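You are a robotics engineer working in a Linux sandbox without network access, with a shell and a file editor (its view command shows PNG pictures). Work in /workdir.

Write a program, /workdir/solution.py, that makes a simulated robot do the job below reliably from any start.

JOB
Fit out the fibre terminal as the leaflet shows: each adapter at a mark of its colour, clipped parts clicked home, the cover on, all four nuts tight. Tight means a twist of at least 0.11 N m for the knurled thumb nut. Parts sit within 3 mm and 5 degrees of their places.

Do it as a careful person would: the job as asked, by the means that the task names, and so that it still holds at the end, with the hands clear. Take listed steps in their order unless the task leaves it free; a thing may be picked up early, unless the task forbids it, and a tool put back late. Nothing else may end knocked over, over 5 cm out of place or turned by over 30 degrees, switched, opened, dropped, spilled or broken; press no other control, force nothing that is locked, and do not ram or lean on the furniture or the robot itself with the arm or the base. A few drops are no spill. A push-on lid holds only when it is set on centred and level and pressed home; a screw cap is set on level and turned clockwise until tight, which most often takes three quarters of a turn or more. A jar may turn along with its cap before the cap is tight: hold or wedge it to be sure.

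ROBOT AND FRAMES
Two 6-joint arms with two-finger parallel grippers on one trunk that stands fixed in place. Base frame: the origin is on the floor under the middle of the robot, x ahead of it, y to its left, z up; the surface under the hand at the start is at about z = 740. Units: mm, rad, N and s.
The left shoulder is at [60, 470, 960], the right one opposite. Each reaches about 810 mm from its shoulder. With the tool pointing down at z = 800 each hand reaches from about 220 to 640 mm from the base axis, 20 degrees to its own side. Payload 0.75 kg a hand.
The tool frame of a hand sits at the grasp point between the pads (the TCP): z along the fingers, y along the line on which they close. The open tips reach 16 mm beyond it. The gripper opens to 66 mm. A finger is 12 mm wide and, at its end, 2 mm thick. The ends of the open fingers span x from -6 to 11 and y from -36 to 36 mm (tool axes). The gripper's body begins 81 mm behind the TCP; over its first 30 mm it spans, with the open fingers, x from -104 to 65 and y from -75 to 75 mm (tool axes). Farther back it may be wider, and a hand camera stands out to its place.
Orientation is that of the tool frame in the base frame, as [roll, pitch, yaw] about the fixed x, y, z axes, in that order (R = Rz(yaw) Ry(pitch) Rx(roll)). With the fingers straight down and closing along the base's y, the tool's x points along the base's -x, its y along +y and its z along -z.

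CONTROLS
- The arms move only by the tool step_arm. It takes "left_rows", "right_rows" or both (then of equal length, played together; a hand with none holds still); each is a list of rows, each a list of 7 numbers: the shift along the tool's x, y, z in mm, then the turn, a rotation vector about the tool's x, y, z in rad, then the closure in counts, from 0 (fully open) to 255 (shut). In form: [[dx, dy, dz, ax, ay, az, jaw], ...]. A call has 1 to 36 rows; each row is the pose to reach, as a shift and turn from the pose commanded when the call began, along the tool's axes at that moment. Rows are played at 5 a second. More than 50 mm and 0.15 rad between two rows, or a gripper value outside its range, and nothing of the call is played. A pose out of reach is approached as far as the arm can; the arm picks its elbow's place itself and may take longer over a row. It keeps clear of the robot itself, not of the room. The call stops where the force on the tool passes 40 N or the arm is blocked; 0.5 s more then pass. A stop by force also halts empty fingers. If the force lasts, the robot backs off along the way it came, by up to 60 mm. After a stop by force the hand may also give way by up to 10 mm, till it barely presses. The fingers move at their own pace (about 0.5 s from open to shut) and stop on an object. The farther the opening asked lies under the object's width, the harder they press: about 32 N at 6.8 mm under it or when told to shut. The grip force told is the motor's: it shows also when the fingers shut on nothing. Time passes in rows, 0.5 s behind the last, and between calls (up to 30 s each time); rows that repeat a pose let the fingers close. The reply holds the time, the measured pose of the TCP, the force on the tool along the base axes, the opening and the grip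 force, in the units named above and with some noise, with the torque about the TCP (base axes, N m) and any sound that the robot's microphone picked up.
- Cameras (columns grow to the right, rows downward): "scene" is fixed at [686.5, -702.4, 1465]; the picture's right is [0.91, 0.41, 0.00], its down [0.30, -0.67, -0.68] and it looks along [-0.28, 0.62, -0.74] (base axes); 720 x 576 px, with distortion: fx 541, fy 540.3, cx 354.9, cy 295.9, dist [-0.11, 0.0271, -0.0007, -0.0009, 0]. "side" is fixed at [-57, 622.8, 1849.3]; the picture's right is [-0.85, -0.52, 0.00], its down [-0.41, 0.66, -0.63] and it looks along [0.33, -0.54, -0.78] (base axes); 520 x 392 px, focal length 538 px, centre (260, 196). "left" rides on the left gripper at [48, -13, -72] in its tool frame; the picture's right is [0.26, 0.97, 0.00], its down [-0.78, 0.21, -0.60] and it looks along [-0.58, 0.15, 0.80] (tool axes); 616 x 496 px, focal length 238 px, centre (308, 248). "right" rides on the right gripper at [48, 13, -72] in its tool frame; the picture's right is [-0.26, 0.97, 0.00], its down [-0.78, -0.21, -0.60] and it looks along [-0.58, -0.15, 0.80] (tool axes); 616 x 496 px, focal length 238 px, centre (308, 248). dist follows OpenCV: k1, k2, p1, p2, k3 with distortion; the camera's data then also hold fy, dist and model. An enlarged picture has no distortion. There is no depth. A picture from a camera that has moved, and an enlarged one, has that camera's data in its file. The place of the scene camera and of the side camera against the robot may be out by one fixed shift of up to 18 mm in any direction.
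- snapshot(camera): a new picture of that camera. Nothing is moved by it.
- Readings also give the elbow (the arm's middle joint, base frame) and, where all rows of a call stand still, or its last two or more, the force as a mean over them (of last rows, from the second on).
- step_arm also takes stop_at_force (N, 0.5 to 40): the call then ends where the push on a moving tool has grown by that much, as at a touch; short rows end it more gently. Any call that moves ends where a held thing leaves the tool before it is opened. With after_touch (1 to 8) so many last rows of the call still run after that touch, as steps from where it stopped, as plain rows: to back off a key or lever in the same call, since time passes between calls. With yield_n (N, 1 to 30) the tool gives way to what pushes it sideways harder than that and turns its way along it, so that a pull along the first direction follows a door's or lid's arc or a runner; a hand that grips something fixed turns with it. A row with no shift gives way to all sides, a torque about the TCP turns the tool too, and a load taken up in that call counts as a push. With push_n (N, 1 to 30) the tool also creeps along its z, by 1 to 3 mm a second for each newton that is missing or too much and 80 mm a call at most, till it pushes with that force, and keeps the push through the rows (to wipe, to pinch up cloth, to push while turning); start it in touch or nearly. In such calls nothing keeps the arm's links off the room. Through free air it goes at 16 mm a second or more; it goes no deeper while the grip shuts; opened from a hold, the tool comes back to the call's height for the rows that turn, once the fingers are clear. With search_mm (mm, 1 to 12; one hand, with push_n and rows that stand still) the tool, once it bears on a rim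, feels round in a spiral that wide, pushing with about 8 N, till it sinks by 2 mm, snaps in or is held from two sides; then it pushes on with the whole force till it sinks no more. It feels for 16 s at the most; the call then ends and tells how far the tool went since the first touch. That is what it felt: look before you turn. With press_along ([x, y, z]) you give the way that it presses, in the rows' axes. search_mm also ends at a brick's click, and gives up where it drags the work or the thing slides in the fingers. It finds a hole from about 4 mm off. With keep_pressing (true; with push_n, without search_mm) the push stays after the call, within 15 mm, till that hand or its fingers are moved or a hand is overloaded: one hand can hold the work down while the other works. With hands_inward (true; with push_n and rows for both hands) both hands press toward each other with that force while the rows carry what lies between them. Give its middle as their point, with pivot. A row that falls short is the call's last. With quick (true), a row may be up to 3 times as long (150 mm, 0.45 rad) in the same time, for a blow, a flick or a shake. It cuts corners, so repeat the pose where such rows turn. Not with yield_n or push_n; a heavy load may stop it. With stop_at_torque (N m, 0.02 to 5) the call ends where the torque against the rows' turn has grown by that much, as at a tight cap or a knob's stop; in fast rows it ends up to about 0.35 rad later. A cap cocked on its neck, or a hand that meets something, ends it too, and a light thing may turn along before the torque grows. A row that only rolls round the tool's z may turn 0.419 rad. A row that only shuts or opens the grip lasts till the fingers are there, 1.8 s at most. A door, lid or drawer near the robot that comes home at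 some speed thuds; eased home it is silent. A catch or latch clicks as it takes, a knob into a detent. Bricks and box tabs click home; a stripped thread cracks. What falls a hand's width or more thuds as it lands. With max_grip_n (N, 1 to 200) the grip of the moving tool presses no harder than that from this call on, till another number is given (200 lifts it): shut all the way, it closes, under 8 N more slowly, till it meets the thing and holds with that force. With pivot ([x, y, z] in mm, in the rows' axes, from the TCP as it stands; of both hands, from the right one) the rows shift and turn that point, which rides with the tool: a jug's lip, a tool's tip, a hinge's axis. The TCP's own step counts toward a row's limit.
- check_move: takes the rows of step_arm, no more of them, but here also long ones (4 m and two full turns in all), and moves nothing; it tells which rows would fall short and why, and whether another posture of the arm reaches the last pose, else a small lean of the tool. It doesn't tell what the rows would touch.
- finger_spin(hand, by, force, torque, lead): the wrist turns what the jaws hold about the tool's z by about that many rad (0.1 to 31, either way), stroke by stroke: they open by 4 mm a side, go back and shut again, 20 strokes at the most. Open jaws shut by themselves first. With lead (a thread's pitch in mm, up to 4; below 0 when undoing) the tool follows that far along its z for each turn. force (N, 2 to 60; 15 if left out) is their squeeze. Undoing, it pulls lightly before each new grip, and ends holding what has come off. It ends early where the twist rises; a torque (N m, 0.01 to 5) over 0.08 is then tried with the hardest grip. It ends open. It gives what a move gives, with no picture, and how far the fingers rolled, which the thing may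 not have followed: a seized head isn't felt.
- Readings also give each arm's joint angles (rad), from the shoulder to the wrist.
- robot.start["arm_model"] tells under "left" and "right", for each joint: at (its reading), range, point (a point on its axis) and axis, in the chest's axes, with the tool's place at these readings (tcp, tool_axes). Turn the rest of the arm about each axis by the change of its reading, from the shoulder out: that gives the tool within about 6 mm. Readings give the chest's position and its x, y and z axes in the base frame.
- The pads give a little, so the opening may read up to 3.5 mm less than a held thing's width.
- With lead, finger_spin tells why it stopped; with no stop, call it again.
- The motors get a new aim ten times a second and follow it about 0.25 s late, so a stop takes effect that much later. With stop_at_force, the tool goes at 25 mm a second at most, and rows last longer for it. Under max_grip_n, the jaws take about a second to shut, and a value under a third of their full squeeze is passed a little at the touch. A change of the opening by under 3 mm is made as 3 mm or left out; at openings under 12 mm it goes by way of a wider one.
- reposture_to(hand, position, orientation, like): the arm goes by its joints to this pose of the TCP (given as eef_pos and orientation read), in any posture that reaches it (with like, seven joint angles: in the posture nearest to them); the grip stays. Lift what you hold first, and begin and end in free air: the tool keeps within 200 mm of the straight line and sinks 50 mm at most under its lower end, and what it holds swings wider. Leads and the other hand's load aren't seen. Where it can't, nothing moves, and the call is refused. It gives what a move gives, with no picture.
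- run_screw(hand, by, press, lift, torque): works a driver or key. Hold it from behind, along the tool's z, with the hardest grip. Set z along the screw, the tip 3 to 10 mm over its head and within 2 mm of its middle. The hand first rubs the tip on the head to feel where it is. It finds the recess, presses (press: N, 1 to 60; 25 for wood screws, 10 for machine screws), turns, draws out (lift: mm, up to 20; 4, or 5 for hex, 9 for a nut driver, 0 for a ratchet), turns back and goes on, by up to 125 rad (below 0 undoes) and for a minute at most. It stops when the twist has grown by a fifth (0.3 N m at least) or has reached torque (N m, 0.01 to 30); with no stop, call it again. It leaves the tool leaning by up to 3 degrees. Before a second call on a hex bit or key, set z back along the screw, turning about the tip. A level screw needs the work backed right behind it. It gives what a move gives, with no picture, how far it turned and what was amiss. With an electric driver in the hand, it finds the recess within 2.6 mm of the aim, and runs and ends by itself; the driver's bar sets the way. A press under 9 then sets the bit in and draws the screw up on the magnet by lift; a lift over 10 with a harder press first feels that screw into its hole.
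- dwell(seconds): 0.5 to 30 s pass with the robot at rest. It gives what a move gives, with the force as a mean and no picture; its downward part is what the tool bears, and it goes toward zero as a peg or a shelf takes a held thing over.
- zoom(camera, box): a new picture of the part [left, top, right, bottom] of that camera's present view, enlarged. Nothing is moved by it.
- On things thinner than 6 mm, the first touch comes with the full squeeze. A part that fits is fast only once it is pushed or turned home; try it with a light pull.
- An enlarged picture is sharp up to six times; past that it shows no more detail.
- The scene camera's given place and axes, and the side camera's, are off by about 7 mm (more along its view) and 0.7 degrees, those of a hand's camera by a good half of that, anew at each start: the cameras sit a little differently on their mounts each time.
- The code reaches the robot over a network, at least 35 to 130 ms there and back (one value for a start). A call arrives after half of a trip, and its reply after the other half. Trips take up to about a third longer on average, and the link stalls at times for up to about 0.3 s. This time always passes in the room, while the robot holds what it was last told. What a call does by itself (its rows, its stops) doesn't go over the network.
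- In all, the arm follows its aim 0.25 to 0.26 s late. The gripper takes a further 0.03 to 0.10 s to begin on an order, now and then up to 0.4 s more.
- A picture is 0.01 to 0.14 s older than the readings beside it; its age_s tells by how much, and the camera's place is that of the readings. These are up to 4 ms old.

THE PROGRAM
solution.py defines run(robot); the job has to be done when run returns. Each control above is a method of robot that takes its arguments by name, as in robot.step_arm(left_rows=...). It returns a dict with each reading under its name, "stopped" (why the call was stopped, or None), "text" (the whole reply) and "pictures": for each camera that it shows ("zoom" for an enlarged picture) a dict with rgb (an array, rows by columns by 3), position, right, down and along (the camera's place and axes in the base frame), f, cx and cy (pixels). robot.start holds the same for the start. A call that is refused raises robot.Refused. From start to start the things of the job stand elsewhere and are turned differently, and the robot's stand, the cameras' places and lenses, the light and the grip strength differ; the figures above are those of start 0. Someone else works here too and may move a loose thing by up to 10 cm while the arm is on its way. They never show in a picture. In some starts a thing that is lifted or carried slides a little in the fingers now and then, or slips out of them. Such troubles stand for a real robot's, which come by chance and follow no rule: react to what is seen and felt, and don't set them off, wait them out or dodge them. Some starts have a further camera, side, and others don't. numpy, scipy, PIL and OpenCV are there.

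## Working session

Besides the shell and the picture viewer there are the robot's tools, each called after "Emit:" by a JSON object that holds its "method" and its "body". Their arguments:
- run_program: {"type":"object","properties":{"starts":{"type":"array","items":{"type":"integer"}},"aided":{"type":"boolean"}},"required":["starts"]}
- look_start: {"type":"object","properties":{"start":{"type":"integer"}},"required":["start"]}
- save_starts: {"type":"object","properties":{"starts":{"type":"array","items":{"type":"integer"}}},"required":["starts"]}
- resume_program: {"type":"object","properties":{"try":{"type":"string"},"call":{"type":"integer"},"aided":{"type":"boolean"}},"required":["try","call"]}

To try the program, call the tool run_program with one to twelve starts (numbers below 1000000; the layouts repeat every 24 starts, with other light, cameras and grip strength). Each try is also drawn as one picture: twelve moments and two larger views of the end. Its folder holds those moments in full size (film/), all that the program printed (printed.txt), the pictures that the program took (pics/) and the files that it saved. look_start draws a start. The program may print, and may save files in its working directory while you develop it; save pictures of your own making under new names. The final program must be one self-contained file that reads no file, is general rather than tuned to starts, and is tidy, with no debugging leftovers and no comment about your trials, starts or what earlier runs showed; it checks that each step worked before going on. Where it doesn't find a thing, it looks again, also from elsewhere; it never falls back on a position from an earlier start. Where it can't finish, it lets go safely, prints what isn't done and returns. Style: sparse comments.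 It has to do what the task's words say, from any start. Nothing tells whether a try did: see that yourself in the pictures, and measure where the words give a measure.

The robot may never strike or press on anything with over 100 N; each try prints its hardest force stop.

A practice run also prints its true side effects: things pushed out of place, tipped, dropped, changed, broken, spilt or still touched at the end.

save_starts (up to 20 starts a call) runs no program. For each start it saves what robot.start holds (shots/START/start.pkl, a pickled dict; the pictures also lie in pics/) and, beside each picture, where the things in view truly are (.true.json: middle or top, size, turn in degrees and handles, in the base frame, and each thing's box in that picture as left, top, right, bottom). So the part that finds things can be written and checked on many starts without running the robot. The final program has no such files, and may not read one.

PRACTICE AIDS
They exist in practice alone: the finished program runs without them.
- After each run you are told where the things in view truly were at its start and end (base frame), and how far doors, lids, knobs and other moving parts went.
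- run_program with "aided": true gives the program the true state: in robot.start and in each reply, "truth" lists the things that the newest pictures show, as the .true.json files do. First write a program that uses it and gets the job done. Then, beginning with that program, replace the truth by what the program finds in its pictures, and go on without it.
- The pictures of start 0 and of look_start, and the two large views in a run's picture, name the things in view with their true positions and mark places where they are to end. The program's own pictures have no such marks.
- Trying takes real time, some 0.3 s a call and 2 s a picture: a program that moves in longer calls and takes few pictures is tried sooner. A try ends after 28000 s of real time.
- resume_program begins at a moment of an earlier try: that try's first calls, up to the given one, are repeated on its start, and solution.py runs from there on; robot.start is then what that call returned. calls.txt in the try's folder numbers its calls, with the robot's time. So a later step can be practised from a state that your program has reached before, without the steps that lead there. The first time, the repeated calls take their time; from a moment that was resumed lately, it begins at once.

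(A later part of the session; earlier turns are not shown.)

```bash
cd /workdir; cat src/l_survey.py
```

```text
# ---------------------------------------------------------------- calibrating and surveying

COARSE, FINE = ((280, 450, 620), 300), ((240, 365, 535, 660), 400)


class Surveyor(Bench):
    """Finds the shell, calibrates both arms on it, and then finds everything else."""

    def outlook(self, arms, point, distance, yaws=np.arange(12) * PI / 6, tilts=(0, 12, 24, 36, 48), towards=None):
        """The arm and tool pose that see a point most easily from that distance, or None."""
        relief, best = self.relief(), (np.inf, None)
        for arm in arms:
            out = heading(point - arm.chain.shoulder)
            ways = out + np.array([0, 0.7, -0.7, PI]) if towards is None else [towards]
            yaw, tilt, way = combos(yaws, rad(tilts), ways)
            tools = np.array([viewpoint(arm, point, distance, leaning(*a)) for a in zip(yaw, tilt, way)])
            cost = strain(arm, tools) + (tilt / 0.45) ** 2 + 0.05 * norm(arm.chain.ik(tools) - arm.q, axis=1)
            cost[relief.clearance(tools, OPEN) < 12] = np.inf
            if cost.min() < best[0]:
                best = cost.min(), (arm, tools[cost.argmin()])
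        return best[1]

    def veiled(self):
        """How much of the shell's usual support is left under the cover."""
        covers = [self.held] + self.seated()
        return 0.68 if any(part and part.kind is cover for part in covers) else 1.0

    def fitted_out(self):
        """The shell and what sits firmly in it, and the things in it that only hide these."""
        inside = [(site.kind.shape, site.at) for site in self.sites if site.done]
        return [(SHELL, HERE)] + [t for t in inside if t[0] is not HOLDER], [t for t in inside if t[0] is HOLDER]

    def find_shell(self, arms, guesses=()):
        """Looks over the bench until the shell shows; returns the arm, its view and the fit."""
        best = (0.62 * self.veiled(), None)
        for dx, dy in ((0, 0), (0, 120), (0, -120), (90, 60), (-90, -60), (-90, 200), (90, -200)):
            found = self.outlook(arms, self.W[:3, 3] + (dx, dy, 0), 340, yaws=(0, 0.5, -0.5))
            if found is not None and best[0] < (0.72 if guesses else 0.76) * self.veiled():
                self.travel(*found, jaw=OPEN)
                view = snapshot(self.hand)
                for W in shell_candidates(view, TABLE) + list(guesses):
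                    fit = fit_shell(view, W, *self.fitted_out(), widths=(2.5, 6))
                    SAY("first", fit.support, fit.count)
                    if fit.count > 150 and fit.support > best[0]:
                        best = fit.support, (self.hand, view, fit)
        if best[1] is None:
            raise Trouble("the shell is nowhere to be seen")
        return best[1]

    def varied_poses(self, arm, count, rng):
        """Tool poses that see the shell from postures as different as possible, the nearest first."""
        tools = np.array([viewpoint(arm, self.W[:3, 3], rng.uniform(215, 330),
                                    leaning(rng.uniform(-PI, PI), rng.uniform(0, 0.6), rng.uniform(-PI, PI)))
                          for _ in range(2500)])
        tools = tools[(strain(arm, tools) < 2.5) & (self.relief().clearance(tools, OPEN) > 15)]
        q = arm.chain.ik(tools) * [2, 2, 1.5, 1, 1, 0.5]
        chosen = [norm(q - arm.q * [2, 2, 1.5, 1, 1, 0.5], axis=1).argmin()]
        while len(chosen) < count:
            chosen.append(norm(q[:, None] - q[chosen], axis=2).min(1).argmax())
        order = chosen[:1]
        while len(order) < len(set(chosen)):
            order.append(min(set(chosen) - set(order), key=lambda k: norm(q[k] - q[order[-1]])))
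        return tools[order]

    def calibrate_arm(self, arm, rng):
        """Calibrates the arm on the shell; returns how blue its marks are in each good view."""
        marks = []
        for tool in self.varied_poses(arm, 8, rng):
            self.travel(arm, tool, jaw=OPEN)
            view = snapshot(arm)
            fit = fit_shell(view, self.W)
            for W in shell_candidates(view, TABLE):
                if fit.support < 0.72 and W[:3, 0] @ self.W[:3, 0] > 0.9:
                    fit = fit_shell(view, W, widths=(2.5, 6))
            if fit.support > 0.72:
                marks.append(blueness_of_marks(view, fit.T))
                arm.sightings.append((view.motors, fit.T, fit.info))
                fingers = fit_fingers(arm, view)
                if fingers.support > 0.9 and sum(seen[0] is None for seen in arm.sightings) < 3:
                    arm.sightings.append((None, fingers.T, fingers.info))
                self.shell.T, _ = calibrate(self.arms, self.W)
            SAY("cal", fit.support)
        return marks

    def get_bearings(self):
        """Calibrates both arms on the shell and reads the colours of its marks."""
        rng = np.random.default_rng(0)
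        self.shell.T = flat(420, -70, TABLE)
        self.set_ground(flat(560, 0), 2000, 75)
        for _ in range(3):
            arm, view, fit = self.find_shell(self.arms[:1])
            for each in self.arms:
                each.sightings = [(view.motors, fit.T, fit.info)] if each is arm else []
            self.shell.T, _ = calibrate(self.arms, view.camera @ fit.T)
            self.set_ground(flat(self.W[0, 3] + 160, 0), 2000, 60)
            marks = [self.calibrate_arm(arm, rng) for arm in self.arms]
            self.shell.T, misses = calibrate(self.arms, self.W)
            SAY("W", self.W[:3, 3], np.degrees(heading(self.W[:, 0])), "misses", misses.round(1).tolist())
            SAY([(np.degrees(arm.offset), gap(arm.told_mount, arm.mount) * [1, 1, 1, 57, 57, 57]) for arm in self.arms])
            if min(map(len, marks)) >= 5 and np.mean(misses < 7) > 0.8:
                return adapters_for(np.array(marks[0] + marks[1]))
        raise Trouble("the arms could not be calibrated on the shell")

    def set_ground(self, leaflet, width, unknown):
        """Charts the platform and the leaflet, with a margin of height for things not yet found."""
        x, y = np.meshgrid(*(np.arange(n) + c for n, c in zip(MAP_SIZE[::-1], MAP_CORNER)), indexing="ij")
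        local = apply(inv(leaflet), np.stack([x, y, 0 * x], -1))
        slope = np.clip(1.75 * (local[..., 0] + 8), 0, 280) * (np.abs(local[..., 1]) < width / 2)
        self.ground[:] = TABLE + np.maximum(slope, unknown)
        self.ground[:PLATFORM_X] = PLATFORM_TOP + unknown / 3

    def find_leaflet(self):
        for dy in (0, 90, -90):
            found = self.outlook(self.arms, self.W[:3, 3] + (220, dy, 0), 400, yaws=(0,))
            if found is not None:
                self.travel(*found, jaw=OPEN)
                leaflet, score = fit_leaflet(snapshot(found[0]), self.W)
                SAY("leaflet", leaflet[:2, 3], np.degrees(heading(leaflet[:, 0])), score)
                if score > 0.4:
                    return leaflet, 470
        return flat(self.W[0, 3] + 190, self.W[1, 3]), 2000

    def overlook(self, point, distance, field=0.34):
        """An enlarged picture of the bench round a point, with its patches, or None where no hand gets there."""
        found = self.outlook(self.arms, point, distance, yaws=(0, 0.3, -0.3))
        found = found or self.outlook(self.arms, point, distance - 70)
        if found is None:
            return None
        self.travel(*found, jaw=OPEN)
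        view = close_up(self.hand, point, field * distance)
        view.scale, view.known = view.f / norm(point - view.eye), self.around(point, within=200)
        view.masks = patches(view)
        return view

    def outside_shell(self, part):
        return shell_distance(apply(part.T, part.kind.hull), self.W[None, :2, 3], heading(self.W[:, :1])).min() > 0.3

    def lying(self, view, kinds, fallen=False):
        """Parts of these kinds that lie on the table in a view and are not known yet, each with its support."""
        known = self.relief().fine

        def open_ground(P):
            sight = P[:, None] + (view.eye - P)[:, None] * np.linspace(0, 0.6, 12)[:, None]
            hidden = (look_up(known, sight) > np.maximum(sight[..., 2], self.ground.min()) + 1).any(1)
            return ~hidden & (P[:, 0] > 195) & (P[:, 0] < 780) & (np.abs(P[:, 1]) < 620)

        found = [(fit.support, Part(kind, levelled(kind, fit.world))) for kind in kinds
                 for fit in spot(view, kind, rests_of(kind, fallen), open_ground)]
        return [(support, part) for support, part in found if support > 0.45 and self.outside_shell(part)
                and not any(overlap(part, other) for other in self.loose)]

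    def second_looks(self, found, fallen=False):
        """The best of these finds, the doubtful ones fitted again in pictures of their own."""
        results = []
        for support, part in sorted(found, key=lambda c: -c[0]):
            kind = part.kind
            if any(other.kind is kind and overlap(part, other) for _, other in results) or len(results) > 3:
                continue
            view = close_up(self.hand, part.middle, kind.radius + 14) if support < 0.9 else None
            if view is not None:
                fit = fit_lying(view, kind, part.T, rests_of(kind, fallen), self.around(part.middle))
                LOG(view, fit, "second %.2f %s" % (support, kind.name))
                SAY("  second look", kind.name, support, fit.support, part.middle)
                support, part = (support + 2 * fit.support) / 3, Part(kind, levelled(kind, fit.world))
            results.append((support, part))
        return results

    def tumbled_fits(self, view, last, under_last, relief):
        """Fits of a part that may lie on other things: at stray patches of its colour, or under where it last was."""
        kind, half = last.kind, last.kind.shape.size.min() / 2
        cramped = lambda P: (look_up(self.usable, P) > 0) & (look_up(relief.room, P) < kind.radius)
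        if kind is cover:
            yield fit_leaning_cover(view, cramped)
            return
        levels = TABLE + half + np.arange(60.0, -1, -1)[:, None]
        lines = [view.ground(uv, levels) for uv in strays(view, kind, cramped)]
        lines += [apply(last.T, kind.shape.centre) * [1, 1, 0] + Z * levels] if under_last else []
        for line in lines:
            middle = line[np.r_[line[:-1, 2] < look_up(relief.fine, line[:-1]) + half - 3, True].argmax()]
            close = close_up(self.hand, middle, 1.3 * kind.radius + 12)
            fit = close and fit_tumbled(close, kind, middle, last.T[:3, :3], self.around(middle))
            LOG(close, fit, "perched " + kind.name)
            yield fit

    def perching(self, view, last, under_last):
        """Those of the tumbled fits that rest on something and have the part's colour, each with its support."""
        kind, relief, found = last.kind, self.relief(), []
        for fit in filter(None, self.tumbled_fits(view, last, under_last, relief)):
            part = Part(kind, fit.world)
            part.perched = not (lies_flat(kind, part.T) and self.outside_shell(part))
            part.T = part.T if part.perched else levelled(kind, part.T)
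            hull = apply(part.T, kind.hull)
            over = hull[:, 2] - look_up(relief.fine, hull)
            colour = filled(view, kind, part.T, view.masks[kind.shape.material[0]][-1])
            SAY("  tumbled", kind.name, fit.support, part.middle, part.T[2, :3], part.perched, colour, over.min(), np.mean(over < -10))
            if (over.min() < 9 and np.mean(over < -10) < 0.35
                    and all(norm(part.middle - other.middle) > kind.shape.size.min() / 2 for other in self.parts()[1:])):
                found.append((fit.support * min(colour / 0.65, 1) - 0.06, part))
                if found[-1][0] > 0.74:
                    break
        return found

    def missing(self):
        kinds = [part.kind for part in self.loose + self.seated()]
        return [kind for kind in LOOSE if kinds.count(kind) < kind.count]

    def adopt(self, candidates, least):
        for support, part in sorted(candidates, key=lambda c: -c[0]):
            doubts = sum(other.kind is part.kind and overlap(part, other) for other in self.mirages)
            rivals = [other for other in self.loose if other.kind is part.kind or not part.perched]
            if support > least + 0.07 * doubts and part.kind in self.missing() and not any(overlap(part, o) for o in rivals):
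                self.loose.append(part)
                SAY("found", part.kind.name, support, part.middle, part.T[2, :3])

    def tiles(self, xs, reach):
        """Points to look at that cover the bench, in a winding order."""
        return [np.array([x, self.centre_y + y, TABLE]) for k, y in enumerate(range(-reach, reach + 1, 200))
                for x in xs[::(-1) ** k]]

    def search(self, last):
        """Looks for a missing part round where it last was, then in the shell and all over the bench."""
        kind, near, candidates = last.kind, np.r_[last.middle[:2], TABLE], []
        ring = [near + 90 * rot(Z * a)[0] for a in np.arange(4) * PI / 2]
        tiles = sorted(self.tiles(*COARSE) + self.tiles(*FINE), key=lambda point: norm(point - near))
        for k, point in enumerate([near] + ring + [self.W[:3, 3]] + tiles):
            view = self.overlook(point, 300 if k < 6 else 370, 0.31 + kind.radius / 500) if kind in self.missing() else None
            if view is not None:
                candidates += self.second_looks(self.lying(view, [kind], True), True)
                self.adopt(candidates, 0.72)
                if kind in self.missing() and k < 6:
                    candidates += self.perching(view, last, k == 0)
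                    self.adopt(candidates, 0.72)
        self.adopt(candidates, 0.62)

    def recheck(self, point):
        """Marks the parts round a point that no longer lie where they did."""
        found = self.outlook(self.arms, np.r_[point[:2], TABLE], 300)
        if found is not None:
            self.travel(*found, jaw=OPEN)
            for part in self.loose:
                if norm((part.middle - point)[:2]) < 130 and self.sight_part(found[0], part) is None:
                    part.lost = True

    def survey(self):
        self.centre_y, leaflet = self.W[1, 3], self.find_leaflet()
        self.set_ground(*leaflet, 45)
        views = (self.overlook(point, 400) for point in self.tiles(*COARSE))
        candidates = [found for view in views if view for found in self.lying(view, LOOSE)]
        self.adopt(candidates, 0.8)
        doubtful = [np.r_[part.middle[:2], TABLE] for _, part in sorted(candidates, key=lambda c: -c[0])
                    if part.kind in self.missing() and not any(overlap(part, other) for other in self.loose)]
        for point in doubtful[:4] + self.tiles(*FINE):
            view = self.overlook(point, 350) if self.missing() else None
            if view is not None:
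                candidates += self.second_looks(self.lying(view, self.missing()))
                self.adopt(candidates, 0.8)
        self.adopt(candidates, 0.62)
        self.set_ground(*leaflet, 0)
        on_table = np.vstack([apply(part.T, cover.hull) if part.kind is cover else part.middle for part in self.parts()])
        cv2.fillConvexPoly(self.usable, cv2.convexHull(cells(on_table).copy()), 1)
        self.usable = cv2.dilate(self.usable, disc(12))


def blueness_of_marks(view, T):
    """How much bluer than green each slot's mark looks; not a number where it is hidden."""
    marks, eye = np.array([(x, MARK_Y, 4.05) for x in SLOTS]), inv(T)[:3, 3]
    uv = view.project(apply(T, marks))
    colours = view.sample(uv[None])[0]
    return np.where(view.shows(uv) & (SHELL.cast(eye, marks - eye)[2] == MARK), colours[:, 2] - colours[:, 1], np.nan)


def adapters_for(blueness):
    """The kind of adapter that each slot's mark asks for."""
    if np.isnan(blueness).all(0).any():
        raise Trouble("a slot's mark was never in view")
    rank = np.argsort(np.argsort(-np.nanmedian(blueness, 0)))
    SAY("marks", np.nanmedian(blueness, 0), np.isfinite(blueness).sum(0))
    return [blue_adapter if r < blue_adapter.count else green_adapter for r in rank]
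```

```bash
cd /workdir; cat src/m_seat.py
```

```text
# ---------------------------------------------------------------- seating parts

STILL_HELD = spread((1, 0.7, 0.3), (0.5, 0.7, 1.0)), (((0.7, 0.5, 0.2), 0.5, 0.001, 0.6),)
SLID = spread((4, 0.7, 4), (0.7, 9, 1.2)), (((2.5, 0.5, 2.5), (0.5, 6, 0.7), 0.001, 1.5), (0.6, (0.3, 2, 0.4), 0.003, 0.6))


class Seater(Surveyor):
    """Brings held parts into their sites."""

    def sight_shell(self, arm):
        """Fits the shell from where the hand is, as that arm sees it."""
        view, (things, others) = snapshot(arm), self.fitted_out()
        others += [] if self.held is None else [(self.held.kind.shape, inv(self.W) @ view.tool @ self.grasp)]
        edges = lambda T: Edges(view, things, T, others, floor=HERE)
        start, fits = inv(view.camera) @ self.W, []
        for stages in ([(1.5, 0.6, 0.005, 1.2)], [((9, 9, 1), (0.2, 0.2, 4), 0.003, 2.2), (2, 0.8, 0.005, 1.2)]):
            T = hunt(edges, start, SHELL.centre, stages, 500 if len(stages) == 1 else 3000)
            fits.append(refine([edges(T)], T, start, spread((20, 20, 2), (0.5, 0.5, 8)), (2, 1, 0.6)))
            if fits[-1].support > 0.74 * self.veiled():
                break
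        fit = max(fits, key=lambda fit: fit.support)
        LOG(view, fit, "shell")
        SAY("  shell %.2f" % fit.support, fit.count, gap(self.W, view.camera @ fit.T) * [1, 1, 1, 57, 57, 57])
        if fit.support < 0.62 * self.veiled():
            raise Lost(self.shell)
        self.shell.T = view.camera @ fit.T

    def sight_held(self, arm):
        """Fits the part in the fingers, first where it was and then as if it had slid between the pads."""
        kind = self.held.kind
        view = close_up(arm, apply(arm.tool @ self.grasp, kind.shape.centre), kind.radius + 6)
        T = view.tool @ self.grasp
        near, far = (fit_thing(view, kind.shape, T, self.around(T[:3, 3]), info, stages, axes=view.tool[:3, :3])
                     for info, stages in (STILL_HELD, SLID))
        fit = far if far.support > near.support + (0.12 if kind is splitter else 0.07) else near
        LOG(view, fit, "held " + kind.name)
        SAY("  held %.2f %.2f" % (near.support, far.support), gap(T, near.world) * [1, 1, 1, 57, 57, 57], gap(T, far.world) * [1, 1, 1, 57, 57, 57])
        self.grasp = inv(view.tool) @ fit.world
        if fit.support < (0.5 if kind is splitter else 0.6) or (fit.world[2, 2] < np.cos(rad(12)) and view.tool[2, 2] < -0.99):
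            raise Trouble("the " + kind.name + " has shifted in the fingers")

    def home_tool(self, arm, site):
        """The tool pose at which the held part sits in its site, with the camera over the shell if that is easy."""
        options = site_tools(site, self.W)
        inward = options[:, :3, 0] @ (self.W[:3, 3] - apply(self.W, site.at[:3, 3]))
        best = options[(strain(arm, options) - inward / 400).argmin()]
        R = (inv(self.W @ site.at) @ best @ self.grasp)[:3, :3]
        yaw = heading(R[:, 0]) if site.kind.round else round(heading(R[:, 0]) / PI) * PI
        return self.W @ site.at @ turned(Z, yaw) @ inv(self.grasp)

    def shows_seated(self, arm, site):
        self.sight_shell(arm)
        T = self.W @ site.at
        view = close_up(arm, apply(T, site.kind.shape.centre), site.kind.radius + 6)
        if view is None:
            return False
        others = [(shape, at) for shape, at in self.around(T[:3, 3]) if norm(at - T) > 0.1]
        loose = 2 if site.kind is nut and not site.tight else 0
        fit = fit_thing(view, site.kind.shape, shifted(T, Z * loose), others, spread((0.7, 0.7, 1 + loose), 0.7),
                        (((0.5, 0.5, 0.5 + loose), 0.5, 0.003, 0.7),))
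        LOG(view, fit, "seat " + site.kind.name)
        SAY("  seat %.2f" % fit.support, gap(T, fit.world) * [1, 1, 1, 57, 57, 57])
        off = gap(T, fit.world)[:3]
        if loose and fit.support > 0.65 and off[2] > 3.5 and site.turn > TURNS:
            site.turn = 0.0  # it has not taken the thread
        return fit.support > 0.65 and norm(off) < 3 + 2.5 * loose

    def confirm(self, site):
        """Looks for the site's part in its place, from where the hand is and then from other sides."""
        if not self.setbacks and self.shows_seated(self.hand, site):
            return
        point = apply(self.W @ site.at, site.kind.shape.centre)
        for yaw in CHANCE.uniform(0, PI) + np.arange(3) * 2 * PI / 3:
            found = self.outlook(self.arms, point, 150 + site.kind.radius / 2, yaws=yaw + np.array([-0.5, 0, 0.5]))
            if found is not None:
                self.travel(*found, jaw=OPEN)
                if self.shows_seated(found[0], site):
                    return
        site.filled = False
        self.loose.append(Part(site.kind, self.W @ site.at))
        raise Lost(self.loose[-1])

    def push(self, arm, aim, force, aside=np.zeros(3)):
        """The command that bears down with that force from a little under the tool's present height."""
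        sunk = shifted(aim, aside + Z * (arm.tool[2, 3] - 2.5 - aim[2, 3]))
        way = np.clip((arm.chain.ik(shifted(aim, 2 * aside - Z * 6)) - arm.chain.ik(aim)) / 0.002, -1, 1)
        return arm.command(arm.chain.ik(sunk), way) + arm.lead(-Z * force)

    def wriggle(self, arm, aim):
        """Eases a part that has caught high up and bears down on it again from other sides; returns whether it sinks."""
        caught = arm.tool[2, 3]
        aim = shifted(aim, Z * (caught - aim[2, 3]))
        tip = pose(apply(aim, Z * TIP))
        for lean, k, sign in product((0, 1), (0, 1), (1, -1)):
            axis = sign * self.W[:3, k]
            moved = tip @ turned(axis, rad(3)) @ inv(tip) @ aim if lean else shifted(aim, 1.5 * axis)
            arm.glide([arm.chain.ik(shifted(moved, Z * 2.5))] * 2, rest=False)
            for _ in range(2):
                arm.play([self.push(arm, moved, 3)] * 2)
            SAY("   wriggle", lean, k, sign, arm.tool[2, 3] - caught)
            if arm.tool[2, 3] < caught - 1.5:
                return True
        return False

    def press(self, arm, home, aim, most):
        """Pushes down ever harder, rocking where the part sticks, until it snaps; returns whether it did."""
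        snaps, height = arm.snaps, lambda: arm.tool[2, 3] - home[2, 3]
        for force in np.arange(4, most + 1, 4):
            for _ in range(5):
                before = height()
                arm.play([self.push(arm, aim, force)] * 2)
                SAY("   F", force, gap(home, arm.tool)[:3] * [1, 1, -1], arm.force, arm.heard())
                if arm.snaps > snaps:
                    return True
                if height() > before - 0.8:
                    break
            if force in (4, 12) and height() > (2.0 if force == 4 else 0.5):
                ways = [0 * X] + [3.5 * sign * self.W[:3, k] for k in (0, 1) for sign in (1, -1)]
                arm.play([self.push(arm, aim, force, way) for way in ways[::-1] for _ in range(3)])
                SAY("   rock", gap(home, arm.tool)[:3] * [1, 1, -1], arm.force, arm.heard())
            if arm.snaps > snaps or (height() > 5 and not self.wriggle(arm, aim)):
                break
        return arm.snaps > snaps

    def enter(self, arm, site):
        """Lowers the held part until it is in its guides; returns the tool's home pose and the aim for it."""
        kind, bias = site.kind, np.zeros(3)
        bite = 1.0 if kind is nut else 1.5 if kind is splitter else 2.5
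        self.travel(arm, shifted(self.home_tool(arm, site), Z * (site.entry + 10)))
        for _ in range(8):
            self.check_hold(arm)
            self.sight_shell(arm)
            self.sight_held(arm)
            home = self.home_tool(arm, site)
            guided = apply(self.grasp, kind.guided)
            aim = arm.settle_over(shifted(home, Z * (site.entry + 3)), guided, 0.6, 5)
            aim = shifted(aim, bias - Z * (site.entry + 3))
            arm.glide([arm.chain.ik(shifted(aim, Z * (site.entry + h))) for h in (1, -1, -bite - 0.5, -bite - 2)], rest=False)
            SAY("  tap", gap(home, arm.tool)[:3] * [1, 1, -1], "entry", site.entry, arm.force, arm.heard())
            if arm.tool[2, 3] - home[2, 3] > site.entry - bite:
                arm.play([self.push(arm, aim, 2)] * 2)
                SAY("  tap2", gap(home, arm.tool)[:3] * [1, 1, -1])
            miss = (apply(arm.tool, guided) - apply(home, guided)) * [1, 1, 0]
            if arm.tool[2, 3] - home[2, 3] < site.entry - bite or norm(miss, axis=1).max() < 0.7:
                return home, aim
            bias = np.clip(bias - 0.4 * miss.mean(0), -1.5, 1.5)
            arm.slide(shifted(home, Z * (site.entry + 10)), 6)
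        raise Trouble("the " + kind.name + " does not go in")


# ---------------------------------------------------------------- nuts

THREAD, TURNS, STROKE, TWIST = 4.8, 12 * PI, 2.8, 0.2
NUT_JAW, ROLL = 32.0, np.eye(6)[5]


class Fitter(Seater):
    def round_nut(self, arm, at, roll, pad):
        """The upright tool pose with a nut that far along the pads and the wrist rolled so."""
        R = leaning(0)
        for _ in range(3):
            T = pose(at - R @ (pad, 0, TIP + 7), R)
            R = R @ rot(Z * wrap(roll - arm.chain.ik(T)[5]))
        return T

    def sight_nut(self, arm, at):
        view = close_up(arm, at + Z * 7, 20)
        stages = (((3, 3, 0.5), 0.1, 0.001, 1.4), ((0.8, 0.8, 0.3), 0.1, 0.001, 0.6))
        fit = view and fit_thing(view, NUT, pose(at), [(SHELL, self.W)], spread((6, 6, 0.5), 0.5), stages)
        LOG(view, fit, "nut")
        if not fit or fit.support < 0.65:
            raise Trouble("the nut is not on its stud")
        SAY("  nut %.2f" % fit.support, fit.world[:3, 3] - at, "in tool", apply(inv(view.tool), fit.world[:3, 3]))
        return np.r_[fit.world[:2, 3], at[2]]

    def regrip(self, arm, at, roll, pad):
        """Rolls the open fingers back and shuts them on the nut that stands about there."""
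        arm.play([np.r_[arm.aim[:5], roll - arm.offset[5]]], jaw=NUT_JAW)
        at = self.sight_nut(arm, at)
        tool = self.round_nut(arm, at, roll, pad)
        if (np.abs(gap(tool, arm.tool)[:3]) > (1.2, 2, 2)).any():
            arm.settle_over(tool, [Z * TIP], 1.1, 3)
        arm.stay(3, jaw=0)
        if abs(arm.opening - 17) > 2.5:
            arm.stay(2, jaw=NUT_JAW)
            raise Trouble("the fingers missed the nut")
        return at

    def bearing_down(self, arm, force):
        """What to add to the command so that the hand holds the shell still while it turns a nut."""
        return self.push(arm, arm.tool, force) - arm.command(arm.q)

    def spin(self, arm, site, by):
        """One stroke on a nut that should still run freely; returns whether it was felt to bind."""
        start, rest, aim = arm.q[5], arm.aim, arm.aim + self.bearing_down(arm, 3)
        before = arm.tool  #DEV
        whole = arm.play([aim + ROLL * a for a in np.linspace(0, by, int(by / 0.3) + 2)], stop_at_torque=0.25)
        binds, turn = not whole or arm.twist > np.median(arm.drags) + TWIST, arm.q[5] - start
        arm.drags += [] if binds else [arm.twist]
        site.turn += turn
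        SAY("spin %.2f" % site.turn, (arm.tool - before)[:3, 3], "F", arm.force, "twist", arm.twist, arm.opening)
        arm.play([rest + ROLL * turn])
        arm.stay(2, jaw=NUT_JAW)
        return binds

    def wind(self, arm, site, at):
        """Turns the nut bit by bit until it holds or the pads ride up its knurl; returns the twist that it took."""
        start, rest, tool = arm.q[5], arm.aim, arm.tool
        aim, twists, openings = rest + self.bearing_down(arm, 7), [0.0], [arm.opening]
        for turn in np.arange(0.2, 2.7, 0.2):
            pivoted = arm.chain.ik(pose(at) @ turned(Z, -turn) @ pose(-at) @ tool) - arm.chain.ik(tool)
            free = arm.play([aim + pivoted])
            twists.append(arm.twist - np.median(arm.drags))
            openings.append(arm.opening)
            held = np.convolve(twists, (0.5, 0.5), "valid").max()
            SAY("   wind %.2f" % (site.turn + arm.q[5] - start), twists[-1], arm.opening, apply(arm.tool @ inv(tool), at) - at, arm.force)
            slipping = held > TWIST and (twists[-1] < held - 0.05 or arm.opening > min(openings) + 0.6)
            if not free or slipping or held > 1.5 * TWIST or arm.opening < 14.5:
                break
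        site.turn += arm.q[5] - start
        arm.play([rest + pivoted])
        arm.stay(2, jaw=NUT_JAW)
        return held

    def tighten(self, site):
        """Screws down the nut that sits on its stud, until it holds the twist."""
        arm, at, snug = self.hand, apply(self.W, site.at[:3, 3]), False
        if norm(apply(arm.tool, Z * (TIP + 7)) - at) > 20:
            arm = fitters(self.arms, site, self.W, (1.3, np.inf))[0]
            self.travel(arm, self.round_nut(arm, at + Z * 22, -STROKE, 0), jaw=NUT_JAW)
        seat, winds = at[2], 0
        try:
            while not site.tight and winds < 6:
                at[2], free = seat + max(THREAD * (1 - site.turn / TURNS), 0), TURNS - 0.4 - site.turn
                if free > 0.5 and not snug:
                    at = self.regrip(arm, at, -STROKE, 0.8)
                    snug = self.spin(arm, site, min(free, 2 * STROKE))
                else:
                    at = self.regrip(arm, at, -1.3 + CHANCE.uniform(-1, 1) * (self.setbacks > 0), PAD_X)
                    site.tight, snug, winds = self.wind(arm, site, at) > TWIST - 0.01 * winds, False, winds + 1
                self.shell.T = shifted(self.W, (at - apply(self.W, site.at[:3, 3])) * [1, 1, 0])
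        finally:
            arm.slide(shifted(arm.tool, Z * 30), 10, jaw=NUT_JAW)
        if not site.tight:
            raise Trouble("the nut does not come tight")
```

```bash
cd /workdir; cat src/h_bench.py; cat dev/x8.py; cat dev/build.py
```

```text
# ---------------------------------------------------------------- the bench

ON_SIDE = [rot(X * PI / 2), rot(-X * PI / 2)]


class Kind:
    """A sort of part: its look, the point where it is pinched, and the axis across which it is held for fitting."""

    def __init__(self, name, shape, count, pinch, across, clicks=True, alike=False, bulk=None, weight=0.0, spans=None, ends=0):
        self.name, self.shape, self.count, self.clicks, self.weight = name, shape, count, clicks, weight
        self.pinch, self.across, self.round = np.array(pinch, float), across, across is None
        self.alike = alike  # looks much the same upside down
        self.guided = np.array([(-ends, 0, 0), (ends, 0, 0)], float)
        self.bulk = bulk or shape
        self.spans = np.array(spans or shape.size, float)
        self.radius = norm(self.bulk.size) / 2
        lo, hi = self.bulk.centre - self.bulk.size / 2, self.bulk.centre + self.bulk.size / 2
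        grid = np.stack(np.meshgrid(*(np.linspace(a, b, int((b - a) / 14) + 2) for a, b in zip(lo, hi))), -1).reshape(-1, 3)
        if not len(self.bulk.lo):
            grid[:, :2] *= np.minimum(hi[0] / np.maximum(norm(grid[:, :2], axis=1, keepdims=True), 1e-6), 1)
        self.hull = grid

    def resting(self, R, x, y):
        """The pose on the table with that orientation and the middle over x, y."""
        middle = R @ self.bulk.centre
        return pose((x - middle[0], y - middle[1], TABLE - (self.hull @ R[2]).min()), R)

    def upended(self, T):
        return T @ pose(self.bulk.centre) @ turned(X, PI) @ pose(-self.bulk.centre)


COVER_BULK = Shape([(x, x + 10, y, y + 8, 0, 18, GLASS) for x in range(-100, 100, 10) for y in range(-68, 68, 8)]
                   + painted(both([(100, 120, -9, 9, 0, 18)]) + [(-32, 32, -8, 8, 0, 33.4)], WHITE))
shell_kind = Kind("shell", SHELL, 1, (PINS[0], 20, 10), None, weight=1.5, spans=(12, 12, 99))
spool = Kind("spool", SPOOL, 2, (0, 0, 14.5), None)
splitter = Kind("splitter", SPLITTER, 1, (0, 0, 10.5), 1, alike=True, ends=28)
blue_adapter, green_adapter = (Kind(name + " adapter", adapter_shape(colour), 3, (0, 0, 5.3), 1, alike=True)
                               for name, colour in (("blue", BLUE), ("green", GREEN)))
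grommet = Kind("grommet", GROMMET, 2, (0, 0, 8), 1, alike=True)
clamp = Kind("clamp", CLAMP, 1, (0, 0, 5), 1, clicks=False, alike=True, ends=26)
nut = Kind("nut", NUT, 4, (0, 0, 11), None, clicks=False)
deck = Kind("deck", DECK, 1, (0, 0, 5.5), 1, clicks=False, ends=43)
holder = Kind("holder", HOLDER, 2, (0, 0, 12), 1)
cover = Kind("cover", COVER, 1, (0, 0, 25), 1, clicks=False, bulk=COVER_BULK, weight=1.0, spans=(99, 16, 99), ends=111)
LOOSE = (spool, splitter, blue_adapter, green_adapter, grommet, clamp, nut, deck, holder, cover)


class Part:
    """A perched part lies on or against something, not flat on the table."""

    def __init__(self, kind, T, perched=False):
        self.kind, self.T, self.perched, self.lost = kind, T, perched, False

    @property
    def middle(self):
        return apply(self.T, self.kind.bulk.centre)


class Site:
    """A part's place in the shell; entry is how far above it the part first meets what guides it."""

    def __init__(self, kind, at, entry):
        self.kind, self.at, self.entry = kind, pose(at), entry
        self.filled, self.tight, self.done, self.turn = False, False, False, 0.0


def leaflet_steps(colours):
    deck_top = 15.65 + 3.6
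    return ([Site(spool, (x, -10, 4), 14.3) for x in POSTS] + [Site(splitter, (46, -29, 4), 5.8)]
            + [Site(kind, (x, -63.5, 11.3), 10.7) for kind, x in zip(colours, SLOTS)]
            + [Site(grommet, (x, 66.5, 7.1), 14.9) for x in NOTCHES] + [Site(clamp, (-57, 38, 12), 14)]
            + [Site(nut, (x, 38, 20), 6.0) for x in CLAMP_STUDS] + [Site(deck, (44, 20, 15.65), 10)]
            + [Site(holder, (44 + x, 20, deck_top), 4.8) for x in (-19, 19)] + [Site(cover, (0, 0, 22), 12.6)]
            + [Site(nut, (x, 0, 40), 7.3) for x in COVER_STUDS])


MAP_CORNER, MAP_SIZE = np.array([0.0, -800.0]), (1600, 900)
PLATFORM_X, PLATFORM_TOP = PLATFORM_EDGE + (7, 3)


def cells(P):
    """Columns and rows of points in the 1 mm maps."""
    i = np.clip(np.round(P[..., :2] - MAP_CORNER), 0, np.array(MAP_SIZE[::-1]) - 1).astype(np.int32)
    return i[..., ::-1]


def look_up(chart, P):
    i = cells(P)
    return chart[i[..., 1], i[..., 0]]


def disc(radius):
    return cv2.getStructuringElement(cv2.MORPH_ELLIPSE, (2 * radius + 1,) * 2)


def solids(shape):
    """The corner points of each of a shape's solids."""
    boxes = [np.array([[x, y, z] for x in (a[0], b[0]) for y in (a[1], b[1]) for z in (a[2], b[2])])
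             for a, b in zip(shape.lo, shape.hi)]
    ring = np.arange(12) * PI / 6
    return boxes + [np.array([[x + r * np.cos(a), y + r * np.sin(a), z] for a in ring for z in (z0, z1)])
                    for x, y, r, z0, z1, _ in shape.cyl]


class Relief:
    """Heights of all that the hands must keep clear of, and the room left for setting things down.

    whim shuffles the choice among good grips, so that one that has failed is not tried for ever."""

    def __init__(self, ground, usable, parts, whim=0.0):
        heights, self.whim = ground.copy(), whim
        blocks = [apply(part.T, P) for part in parts for P in solids(part.kind.bulk)]
        for P in sorted(blocks, key=lambda P: P[:, 2].max()):
            cv2.fillConvexPoly(heights, cv2.convexHull(cells(P).copy()), float(P[:, 2].max()))
        heights = np.maximum(heights, ground)
        self.fine = cv2.dilate(heights, disc(1))
        self.coarse = cv2.dilate(heights, disc(8)) + 3
        self.room = cv2.distanceTransform((heights < TABLE + 1).astype(np.uint8), cv2.DIST_L2, 3) * usable

    def clearance(self, tools, opening, held=None):
        """The least height of the hand, and of points that it holds, over the relief, for a stack of tool poses."""
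        R, p = np.swapaxes(tools[:, :3, :3], 1, 2), tools[:, None, :3, 3]
        apart = np.sign(FINGERS[:, 1:2]) * tools[:, None, :3, 1] * np.reshape(opening, (-1, 1, 1)) / 2
        body = BODY if held is None else np.vstack([BODY, held])
        return np.minimum(*((P[..., 2] - look_up(chart, P)).min(1)
                            for P, chart in ((FINGERS @ R + p + apart, self.fine), (body @ R + p, self.coarse))))
from x5 import *
import lib
from truth import truth
def mark(b,site):
    k=b.sites.index(site); save(b,'s%02d.pkl'%k); SAY('=== site',k,site.kind.name,'call',b.robot.n,'t',b.robot.t,'real',time.time()-T0,'cpu',time.process_time(),'rss',__import__('resource').getrusage(0).ru_maxrss//1024)
lib.MARK_STEP=mark
T0=time.time()
def full(robot):
    try: lib.run(Proxy(robot))
    except Exception: traceback.print_exc(file=sys.stdout)
    import resource
    SAY('END real',time.time()-T0,'cpu',time.process_time(),'rss',resource.getrusage(0).ru_maxrss//1024); print('\n'*1500)
def resume(robot,name,ks=None,prep=None):
    try:
        b=load(name,Job,robot)
        if prep: prep(b)
        for k,site in enumerate(b.sites):
            if not site.done and (ks is None or k in ks): mark(b,site); b.persist(b.install,site)
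        b.finish()
    except Exception: traceback.print_exc(file=sys.stdout)
    SAY('END real',time.time()-T0); print('\n'*1500)
def which(robot):
    p=np.array(robot.start['right_eef_pos'])
    for d in glob.glob('/workdir/shots/*'):
        s=pickle.load(open(d+'/start.pkl','rb'))
        if norm(np.array(s['right_eef_pos'])-p)<1.5 and norm(np.array(s['left_eef_pos'])-robot.start['left_eef_pos'])<1.5: return int(d.split('/')[-1])
class Clumsy(Proxy):
    """drops held parts on purpose"""
    job=None; rate=0.3; rng=np.random.default_rng(5); last=-99
    def step_arm(s,**a):
        f=Proxy.__getattr__(s,'step_arm'); j=s.job
        key=[k for k in a if k.endswith('_rows')][0]; rows=a[key]
        if j and j.held is not None and j.held.kind not in (shell_kind,) and len(rows)>9 and key.startswith(j.hand.name) and norm(rows[-1][:2])>60 and (s.n>s.last+100 and s.rng.random()<s.rate if s.kinds is None else j.held.kind.name in s.kinds and norm(j.hand.tool[:2,3]-j.W[:2,3])>100):
            k=int(s.rng.uniform(0.45,0.95)*len(rows)); s.last=s.n
            if s.kinds is not None: s.kinds.remove(j.held.kind.name)
            wide=int(255*(1-min(j.hand.opening+14,66)/66))
            r=f(**{key:rows[:k-2]+[x[:6]+[wide] for x in rows[k-2:k]]+[rows[k-1][:6]+[wide]]})
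            r=f(**{key:[[0]*6+[255]]*3})
            r['stopped']='the held thing left the tool'
            SAY('INJECTED drop',j.held.kind.name,'row',k,'of',len(rows),r[j.hand.name+'_eef_pos'],'in shell',apply(inv(j.W),r[j.hand.name+'_eef_pos']))
            return r
        return f(**a)
def mixed(clumsy):
    def run(robot):
        w=which(robot); SAY('start',w)
        if w not in clumsy: return full(robot)
        p=Clumsy(robot); p.kinds=clumsy[w]; p.rng=np.random.default_rng(w); init=Job.__init__
        def spy(s,r): init(s,r); p.job=s
        Job.__init__=spy
        try: lib.run(p)
        except Exception: traceback.print_exc(file=sys.stdout)
        SAY('END real',time.time()-T0); print('\n'*1500)
    return run
import glob,ast,sys,re
src=''.join(open(f).read() for f in sorted(glob.glob('/workdir/src/*.py')))
tree=ast.parse(src); kill=set()
for n in ast.walk(tree):
    if isinstance(n,ast.Expr) and isinstance(n.value,ast.Call) and getattr(n.value.func,'id','') in('SAY','LOG','DEV','MARK_STEP'):
        kill|=set(range(n.lineno,n.end_lineno+1))
lines=[l for i,l in enumerate(src.split('\n'),1) if i not in kill and not l.endswith('#DEV')]
out='\n'.join(lines)
ast.parse(out)
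open(sys.argv[1] if len(sys.argv)>1 else '/workdir/solution.py','w').write(out)
print(len(lines),'lines; longest',max(map(len,lines)))
t=ast.parse(out)
names=[n.id for n in ast.walk(t) if isinstance(n,ast.Name) and isinstance(n.ctx,ast.Load)]+[n.attr for n in ast.walk(t) if isinstance(n,ast.Attribute) and isinstance(n.ctx,ast.Load)]
for n in ast.walk(t):
    if isinstance(n,(ast.FunctionDef,ast.ClassDef)) and n.name not in names and not n.name.startswith('__'): print('unused',n.name)
    if isinstance(n,ast.Attribute) and isinstance(n.ctx,ast.Store) and n.attr not in names: print('unused attr',n.attr,n.lineno)
for n in t.body:
    if isinstance(n,ast.Assign):
        for m in ast.walk(n):
            if isinstance(m,ast.Name) and isinstance(m.ctx,ast.Store) and m.id not in names: print('unused const',m.id)
for f in ast.walk(t):
    if isinstance(f,ast.FunctionDef):
        loads={n.id for n in ast.walk(f) if isinstance(n,ast.Name) and isinstance(n.ctx,ast.Load)}
        for n in ast.walk(f):
            if isinstance(n,ast.Name) and isinstance(n.ctx,ast.Store) and n.id not in loads and n.id!='_': print('unused local',f.name,n.id)
        for a in f.args.args:
            if a.arg not in loads and a.arg!='self': print('unused arg',f.name,a.arg)
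import builtins
defined={n.id for n in ast.walk(t) if isinstance(n,ast.Name) and isinstance(n.ctx,ast.Store)}|{n.name for n in ast.walk(t) if isinstance(n,(ast.FunctionDef,ast.ClassDef))}|{n.arg for n in ast.walk(t) if isinstance(n,ast.arg)}|{(a.asname or a.name) for n in ast.walk(t) if isinstance(n,(ast.Import,ast.ImportFrom)) for a in n.names}|{n.name for n in ast.walk(t) if isinstance(n,ast.ExceptHandler)}|set(dir(builtins))
for n in ast.walk(t):
    if isinstance(n,ast.Name) and n.id not in defined: print('UNDEFINED',n.id,n.lineno)
```

```bash
cd /workdir; cat src/f_arm.py; ls runs/040_start15 | head -30; grep -n -e 'Trying' -e 'found' -e INJ -e 'shell goal' -e '^pick' -e 'first' runs/040_start15/printed.txt | cut -c1-200 | tail -70
```

```text
# ---------------------------------------------------------------- arms

STIFFNESS = np.array([43, 265, 227, 10, 37, 10.4]) * 1e3  # N mm / rad
TIP, OPEN, PAD_X = 16.3, 66.0, 3.3
TABLE = 740.0


def finger(opening, side, levels, margin=0.0):
    """Corners of a finger's tapering cross-section at some heights along the tool's z."""
    rows = []
    for z in levels:
        back = TIP - z
        xs = (-1.6 - 0.362 * back - margin, 8.3 + 0.2 * back + margin)
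        ys = (0.1 + 0.102 * back - margin, 1.4 + 0.435 * back + margin)
        rows += [(x, side * (opening / 2 + y), z + margin) for x in xs for y in ys]
    return np.array(rows)


def hand_hull():
    """Points on the shut fingers, and on the rest of the hand: rail, camera and the bulge opposite it."""
    fingers = []
    for z in (TIP, 14, 11, 7, 2, -4, -11, -19, -28, -38, -50):
        for side in (-1, 1):
            a, b, c, d = finger(0, side, (z,))
            fingers += [p + (q - p) * s for p, q in ((a, c), (b, d)) for s in np.linspace(0, 1, 4)]
    body = [(x, y, -81) for x in (-28, -14, 0, 14, 28) for y in range(-75, 76, 15)]
    lens = ((38, -60), (49, -60), (60, -60), (64, -72), (68, -85), (68, -100))
    bulge = ((-42, -81), (-57, -81), (-72, -81), (-88, -81), (-104, -81), (-104, -100), (-104, -125))
    body += [(x, y, z) for x, z in lens for y in range(-26, 27, 13)]
    body += [(x, y, z) for x, z in bulge for y in range(-32, 33, 16)]
    body += [(x, y, z) for x in (-35, 0, 35) for y in (-35, 0, 35) for z in (-115, -150, -200)]
    return np.array(fingers), np.array(body, float)


FINGERS, BODY = hand_hull()
OPEN_HAND = np.vstack([FINGERS + np.sign(FINGERS[:, 1:2]) * Y * OPEN / 2, BODY])
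PLATFORM_EDGE = np.array([165, 833])  # x and z of the front edge of the robot's platform


class Trouble(Exception):
    """A step did not work out; the caller looks again and tries anew."""


class Arm:
    """One soft arm. Poses are true ones: its motors' angles plus the offsets found by calibration."""

    def __init__(self, robot, name):
        self.robot, self.name = robot, name
        self.chain = Chain(robot.start["arm_model"][name], robot.start["chest position"][2])
        self.offset, self.trim = np.zeros(6), np.zeros(6)
        self.jaw, self.load, self.snaps = 0, 0.0, 0
        self.sightings, self.barred, self.drags = [], [], [0.13]
        self.take(robot.start)
        picture = robot.start["pictures"][name]
        self.focal, self.frame = picture["f"], np.array(picture["rgb"].shape[1::-1])
        self.told_mount = inv(self.chain.fk(self.motors)) @ camera_pose(picture)
        self.mount = self.told_mount
        self.aim, self.aim_known = self.motors + self.droop(), False

    def take(self, reply):
        get = lambda key: np.array(reply[self.name + "_" + key])
        tick = rad(0.1)
        q = np.round(get("joint angles")[JOINTS] * self.chain.sign / tick) * tick
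        T, weight = self.chain.fk(q), np.repeat([1 / 0.08, 1 / 0.0009], 3)
        R = Rotation.from_euler("xyz", get("orientation")).as_matrix()
        miss = np.r_[get("eef_pos") - T[:3, 3], rotvec(R @ T[:3, :3].T)] * weight
        J = self.chain.jacobian(q) * weight[:, None]
        self.motors = q + np.linalg.solve(J.T @ J + np.eye(6) / 0.0005 ** 2, J.T @ miss)
        self.force, self.torque = get("contact_force"), get("torque")
        self.opening, self.text = float(get("opening")), reply["text"]
        self.stop = str(reply.get("stopped") or "")
        self.snaps += "snap" in self.text

    @property
    def q(self):
        return self.motors + self.offset

    @property
    def tool(self):
        return self.chain.fk(self.q)

    @property
    def twist(self):
        """The torque with which the wrist turns the tool clockwise."""
        return -self.torque @ self.chain.fk(self.motors)[:3, 2]

    def leeway(self, q):
        """How far the robot believes the hand to be from its platform, for a stack of joint angles."""
        T = self.chain.fk(q - self.offset)[:, :3:2]
        P = OPEN_HAND @ np.swapaxes(T[..., :3], 1, 2) + T[:, None, :, 3]
        return norm(np.maximum(P - PLATFORM_EDGE, 0), axis=2).min(1)

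    def droop(self, q=None):
        """How far the commands have to lead the joints to bear the arm's weight."""
        T, points, axes = self.chain.frames(self.q if q is None else q)
        weights = ((2, (points[1] + points[2]) / 2, 17.0), (3, (points[2] + points[3]) / 2, 3.0),
                   (6, apply(T, (-5, 0, -130)), 5.2), (6, T[:3, 3], self.load))
        torque = np.zeros(6)
        for joints, at, newtons in weights:
            torque[:joints] += (axes * np.cross(at - points, Z * newtons)).sum(1)[:joints]
        return torque / STIFFNESS

    def friction(self, q=None):
        return np.array([5.3, 3 + 520 * abs(self.droop(q)[1]), 6, 2.5, 2.5, 5]) * 1e-3

    def command(self, q, way=0.0):
        """What to tell the motors so that the joints, moving that way, stop at q."""
        return q - self.offset + self.droop(q) + self.trim + self.friction(q) * way

    def play(self, aims, jaw=None, **options):
        """Sends the motors through these joint angles; returns whether all rows were played."""
        if jaw is not None:
            self.jaw = int(np.clip(round(255 * (1 - jaw / OPEN)), 0, 255))
        if not self.aim_known:
            self.anchor()
        steps = [self.aim]
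        for aim in np.clip(aims, *self.chain.limits):
            last, count = steps[-1], 0
            while True:
                count += 1
                between = [last + (aim - last) * k / count for k in range(count + 1)]
                poses = [self.chain.fk(q) for q in between]
                gaps = np.array([gap(a, b) for a, b in zip(poses, poses[1:])])
                rolling = not (aim - last)[:5].any()
                if norm(gaps[:, :3], axis=1).max() < 48 and norm(gaps[:, 3:], axis=1).max() < (0.4 if rolling else 0.145):
                    break
            steps += between[1:]
        steps = steps[1:]
        while steps:
            origin, count = self.chain.fk(self.aim), 0
            while count < min(len(steps), 36) and np.abs(steps[count] - self.aim)[[0, 3, 4, 5]].sum() < 2.9:
                count += 1
            rows = [gap(origin, self.chain.fk(q)).tolist() + [self.jaw] for q in steps[:count]]
            reply = self.robot.step_arm(**{self.name + "_rows": rows}, **options)
            self.take(reply)
            barred = "short" in self.text or "would meet" in self.text
            if barred or reply["stopped"]:
                self.barred += [self.q] * barred
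                self.aim, self.aim_known = self.command(self.q), False
                return False
            self.aim, steps = steps[count - 1], steps[count:]
        return True

    def anchor(self):
        """Makes the commanded pose a known one again, in free air."""
        aim = np.clip(self.command(self.q), *self.chain.limits)
        T = self.chain.fk(aim)
        self.take(self.robot.reposture_to(
            hand=self.name, position=T[:3, 3].tolist(),
            orientation=Rotation.from_matrix(T[:3, :3]).as_euler("xyz").tolist(),
            like=np.insert(aim * self.chain.sign, 2, 0).tolist()))
        self.aim, self.aim_known = aim, True

    def glide(self, path, jaw=None, rest=True, **options):
        """Follows joint angles, with each joint's friction taken up ahead of the motion and let go at its end."""
        path = [self.q] + list(path)
        ways = [np.clip((b - a) / 0.002, -1, 1) for a, b in zip(path, path[1:])]
        aims = [self.command(path[0], 0.7 * ways[0])] + [self.command(q, way) for q, way in zip(path[1:], ways)]
        return self.play(aims + ([aims[-1], self.command(path[-1])] if rest else []), jaw, **options)

    def stay(self, rows=1, jaw=None):
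        return self.play([self.aim] * rows, jaw)

    def lead(self, force, q=None):
        """The lead of the commands with which the fingertips push with that force."""
        q = self.q if q is None else q
        return self.chain.jacobian(q, apply(self.chain.fk(q), Z * TIP))[:3].T @ force / STIFFNESS

    def line(self, T, step=30.0):
        start = self.tool
        d = gap(start, T)
        count = int(max(norm(d[:3]) / step, norm(d[3:]) / 0.13)) + 1
        return [self.chain.ik(nudge(start, d * k / count)) for k in range(1, count + 1)]

    def slide(self, T, step=30.0, jaw=None, **options):
        return self.glide(self.line(T, step), jaw, **options)

    def settle_over(self, T, points, tolerance, tries):
        """Comes down on T until these points of the tool land over their places; returns the aim that does it."""
        aim = T
        for attempt in range(tries):
            if not self.glide([self.chain.ik(shifted(aim, Z * h)) for h in (7, 7, 3.5, 0)]):
                raise Trouble("the arm was stopped on its way down")
            miss = apply(self.tool, points) - apply(T, points)
            SAY("   dry", gap(T, self.tool) * [1, 1, 1, 57, 57, 57])
            if norm(miss[:, :2], axis=1).max() < tolerance:
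                break
            aim = nudge(aim, (0.9 if attempt == 0 else 0.6) * gap(self.tool, T) * [1, 1, 1, 0, 0, 1])
        return aim


def camera_pose(picture):
    u, _, v = np.linalg.svd(np.c_[picture["right"], picture["down"], picture["along"]])
    return pose(picture["position"], u @ v)


def within_reach(q):
    """Whether joint angles (one set or a stack) keep clear of the limits and of the arm's singular postures."""
    return ((np.abs(q[..., 0]) < 2.0) & (q[..., 1] > -1.3) & (q[..., 1] < 1.19) & (q[..., 2] > 0.62) & (q[..., 2] < 2.75)
            & (np.abs(q[..., 3]) < 1.5) & (q[..., 4] > 0.35) & (q[..., 4] < 2.08) & (np.abs(q[..., 5]) < 2.92))
calls.txt
dbg
film
film.png
pics
printed.txt
s00.pkl
solution.py
445:first 0.08 679
446:first 0.35 563
447:first 0.42 614
448:first 0.09 440
449:first 0.12 511
450:first 0.23 897
451:first 0.14 877
452:first 0.08 629
453:first 0.18 541
454:first 0.17 499
455:first 0.08 617
456:first 0.49 576
457:first 0.49 614
458:first 0.08 821
459:first 0.25 96
460:Trying again: the shell is nowhere to be seen
462:first 0.28 654
463:first 0.26 632
464:first 0.09 694
465:first 0.44 602
466:first 0.42 615
467:first 0.11 420
468:first 0.13 485
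469:first 0.19 898
470:first 0.16 801
471:first 0.08 649
472:first 0.40 644
473:first 0.16 498
474:first 0.09 663
475:first 0.44 651
476:first 0.46 657
477:first 0.10 697
478:first 0.27 106
479:Trying again: the shell is nowhere to be seen
481:first 0.30 699
482:first 0.27 567
483:first 0.08 698
484:first 0.35 559
485:first 0.41 617
486:first 0.12 471
487:first 0.13 451
488:first 0.20 929
489:first 0.13 842
490:first 0.12 507
491:first 0.11 568
492:first 0.20 489
493:first 0.11 609
494:first 0.55 591
495:first 0.41 659
496:first 0.10 700
497:first 0.20 5
498:Trying again: the shell is nowhere to be seen
500:first 0.27 608
501:first 0.22 618
502:first 0.08 711
503:first 0.35 535
504:first 0.44 593
505:first 0.12 479
506:first 0.10 565
507:first 0.19 841
508:first 0.15 790
509:first 0.12 458
510:first 0.39 660
511:first 0.18 489
512:first 0.12 667
513:first 0.48 586
514:first 0.43 650
515:first 0.10 650
516:first 0.60 5
517:Trying again: the shell is nowhere to be seen
```

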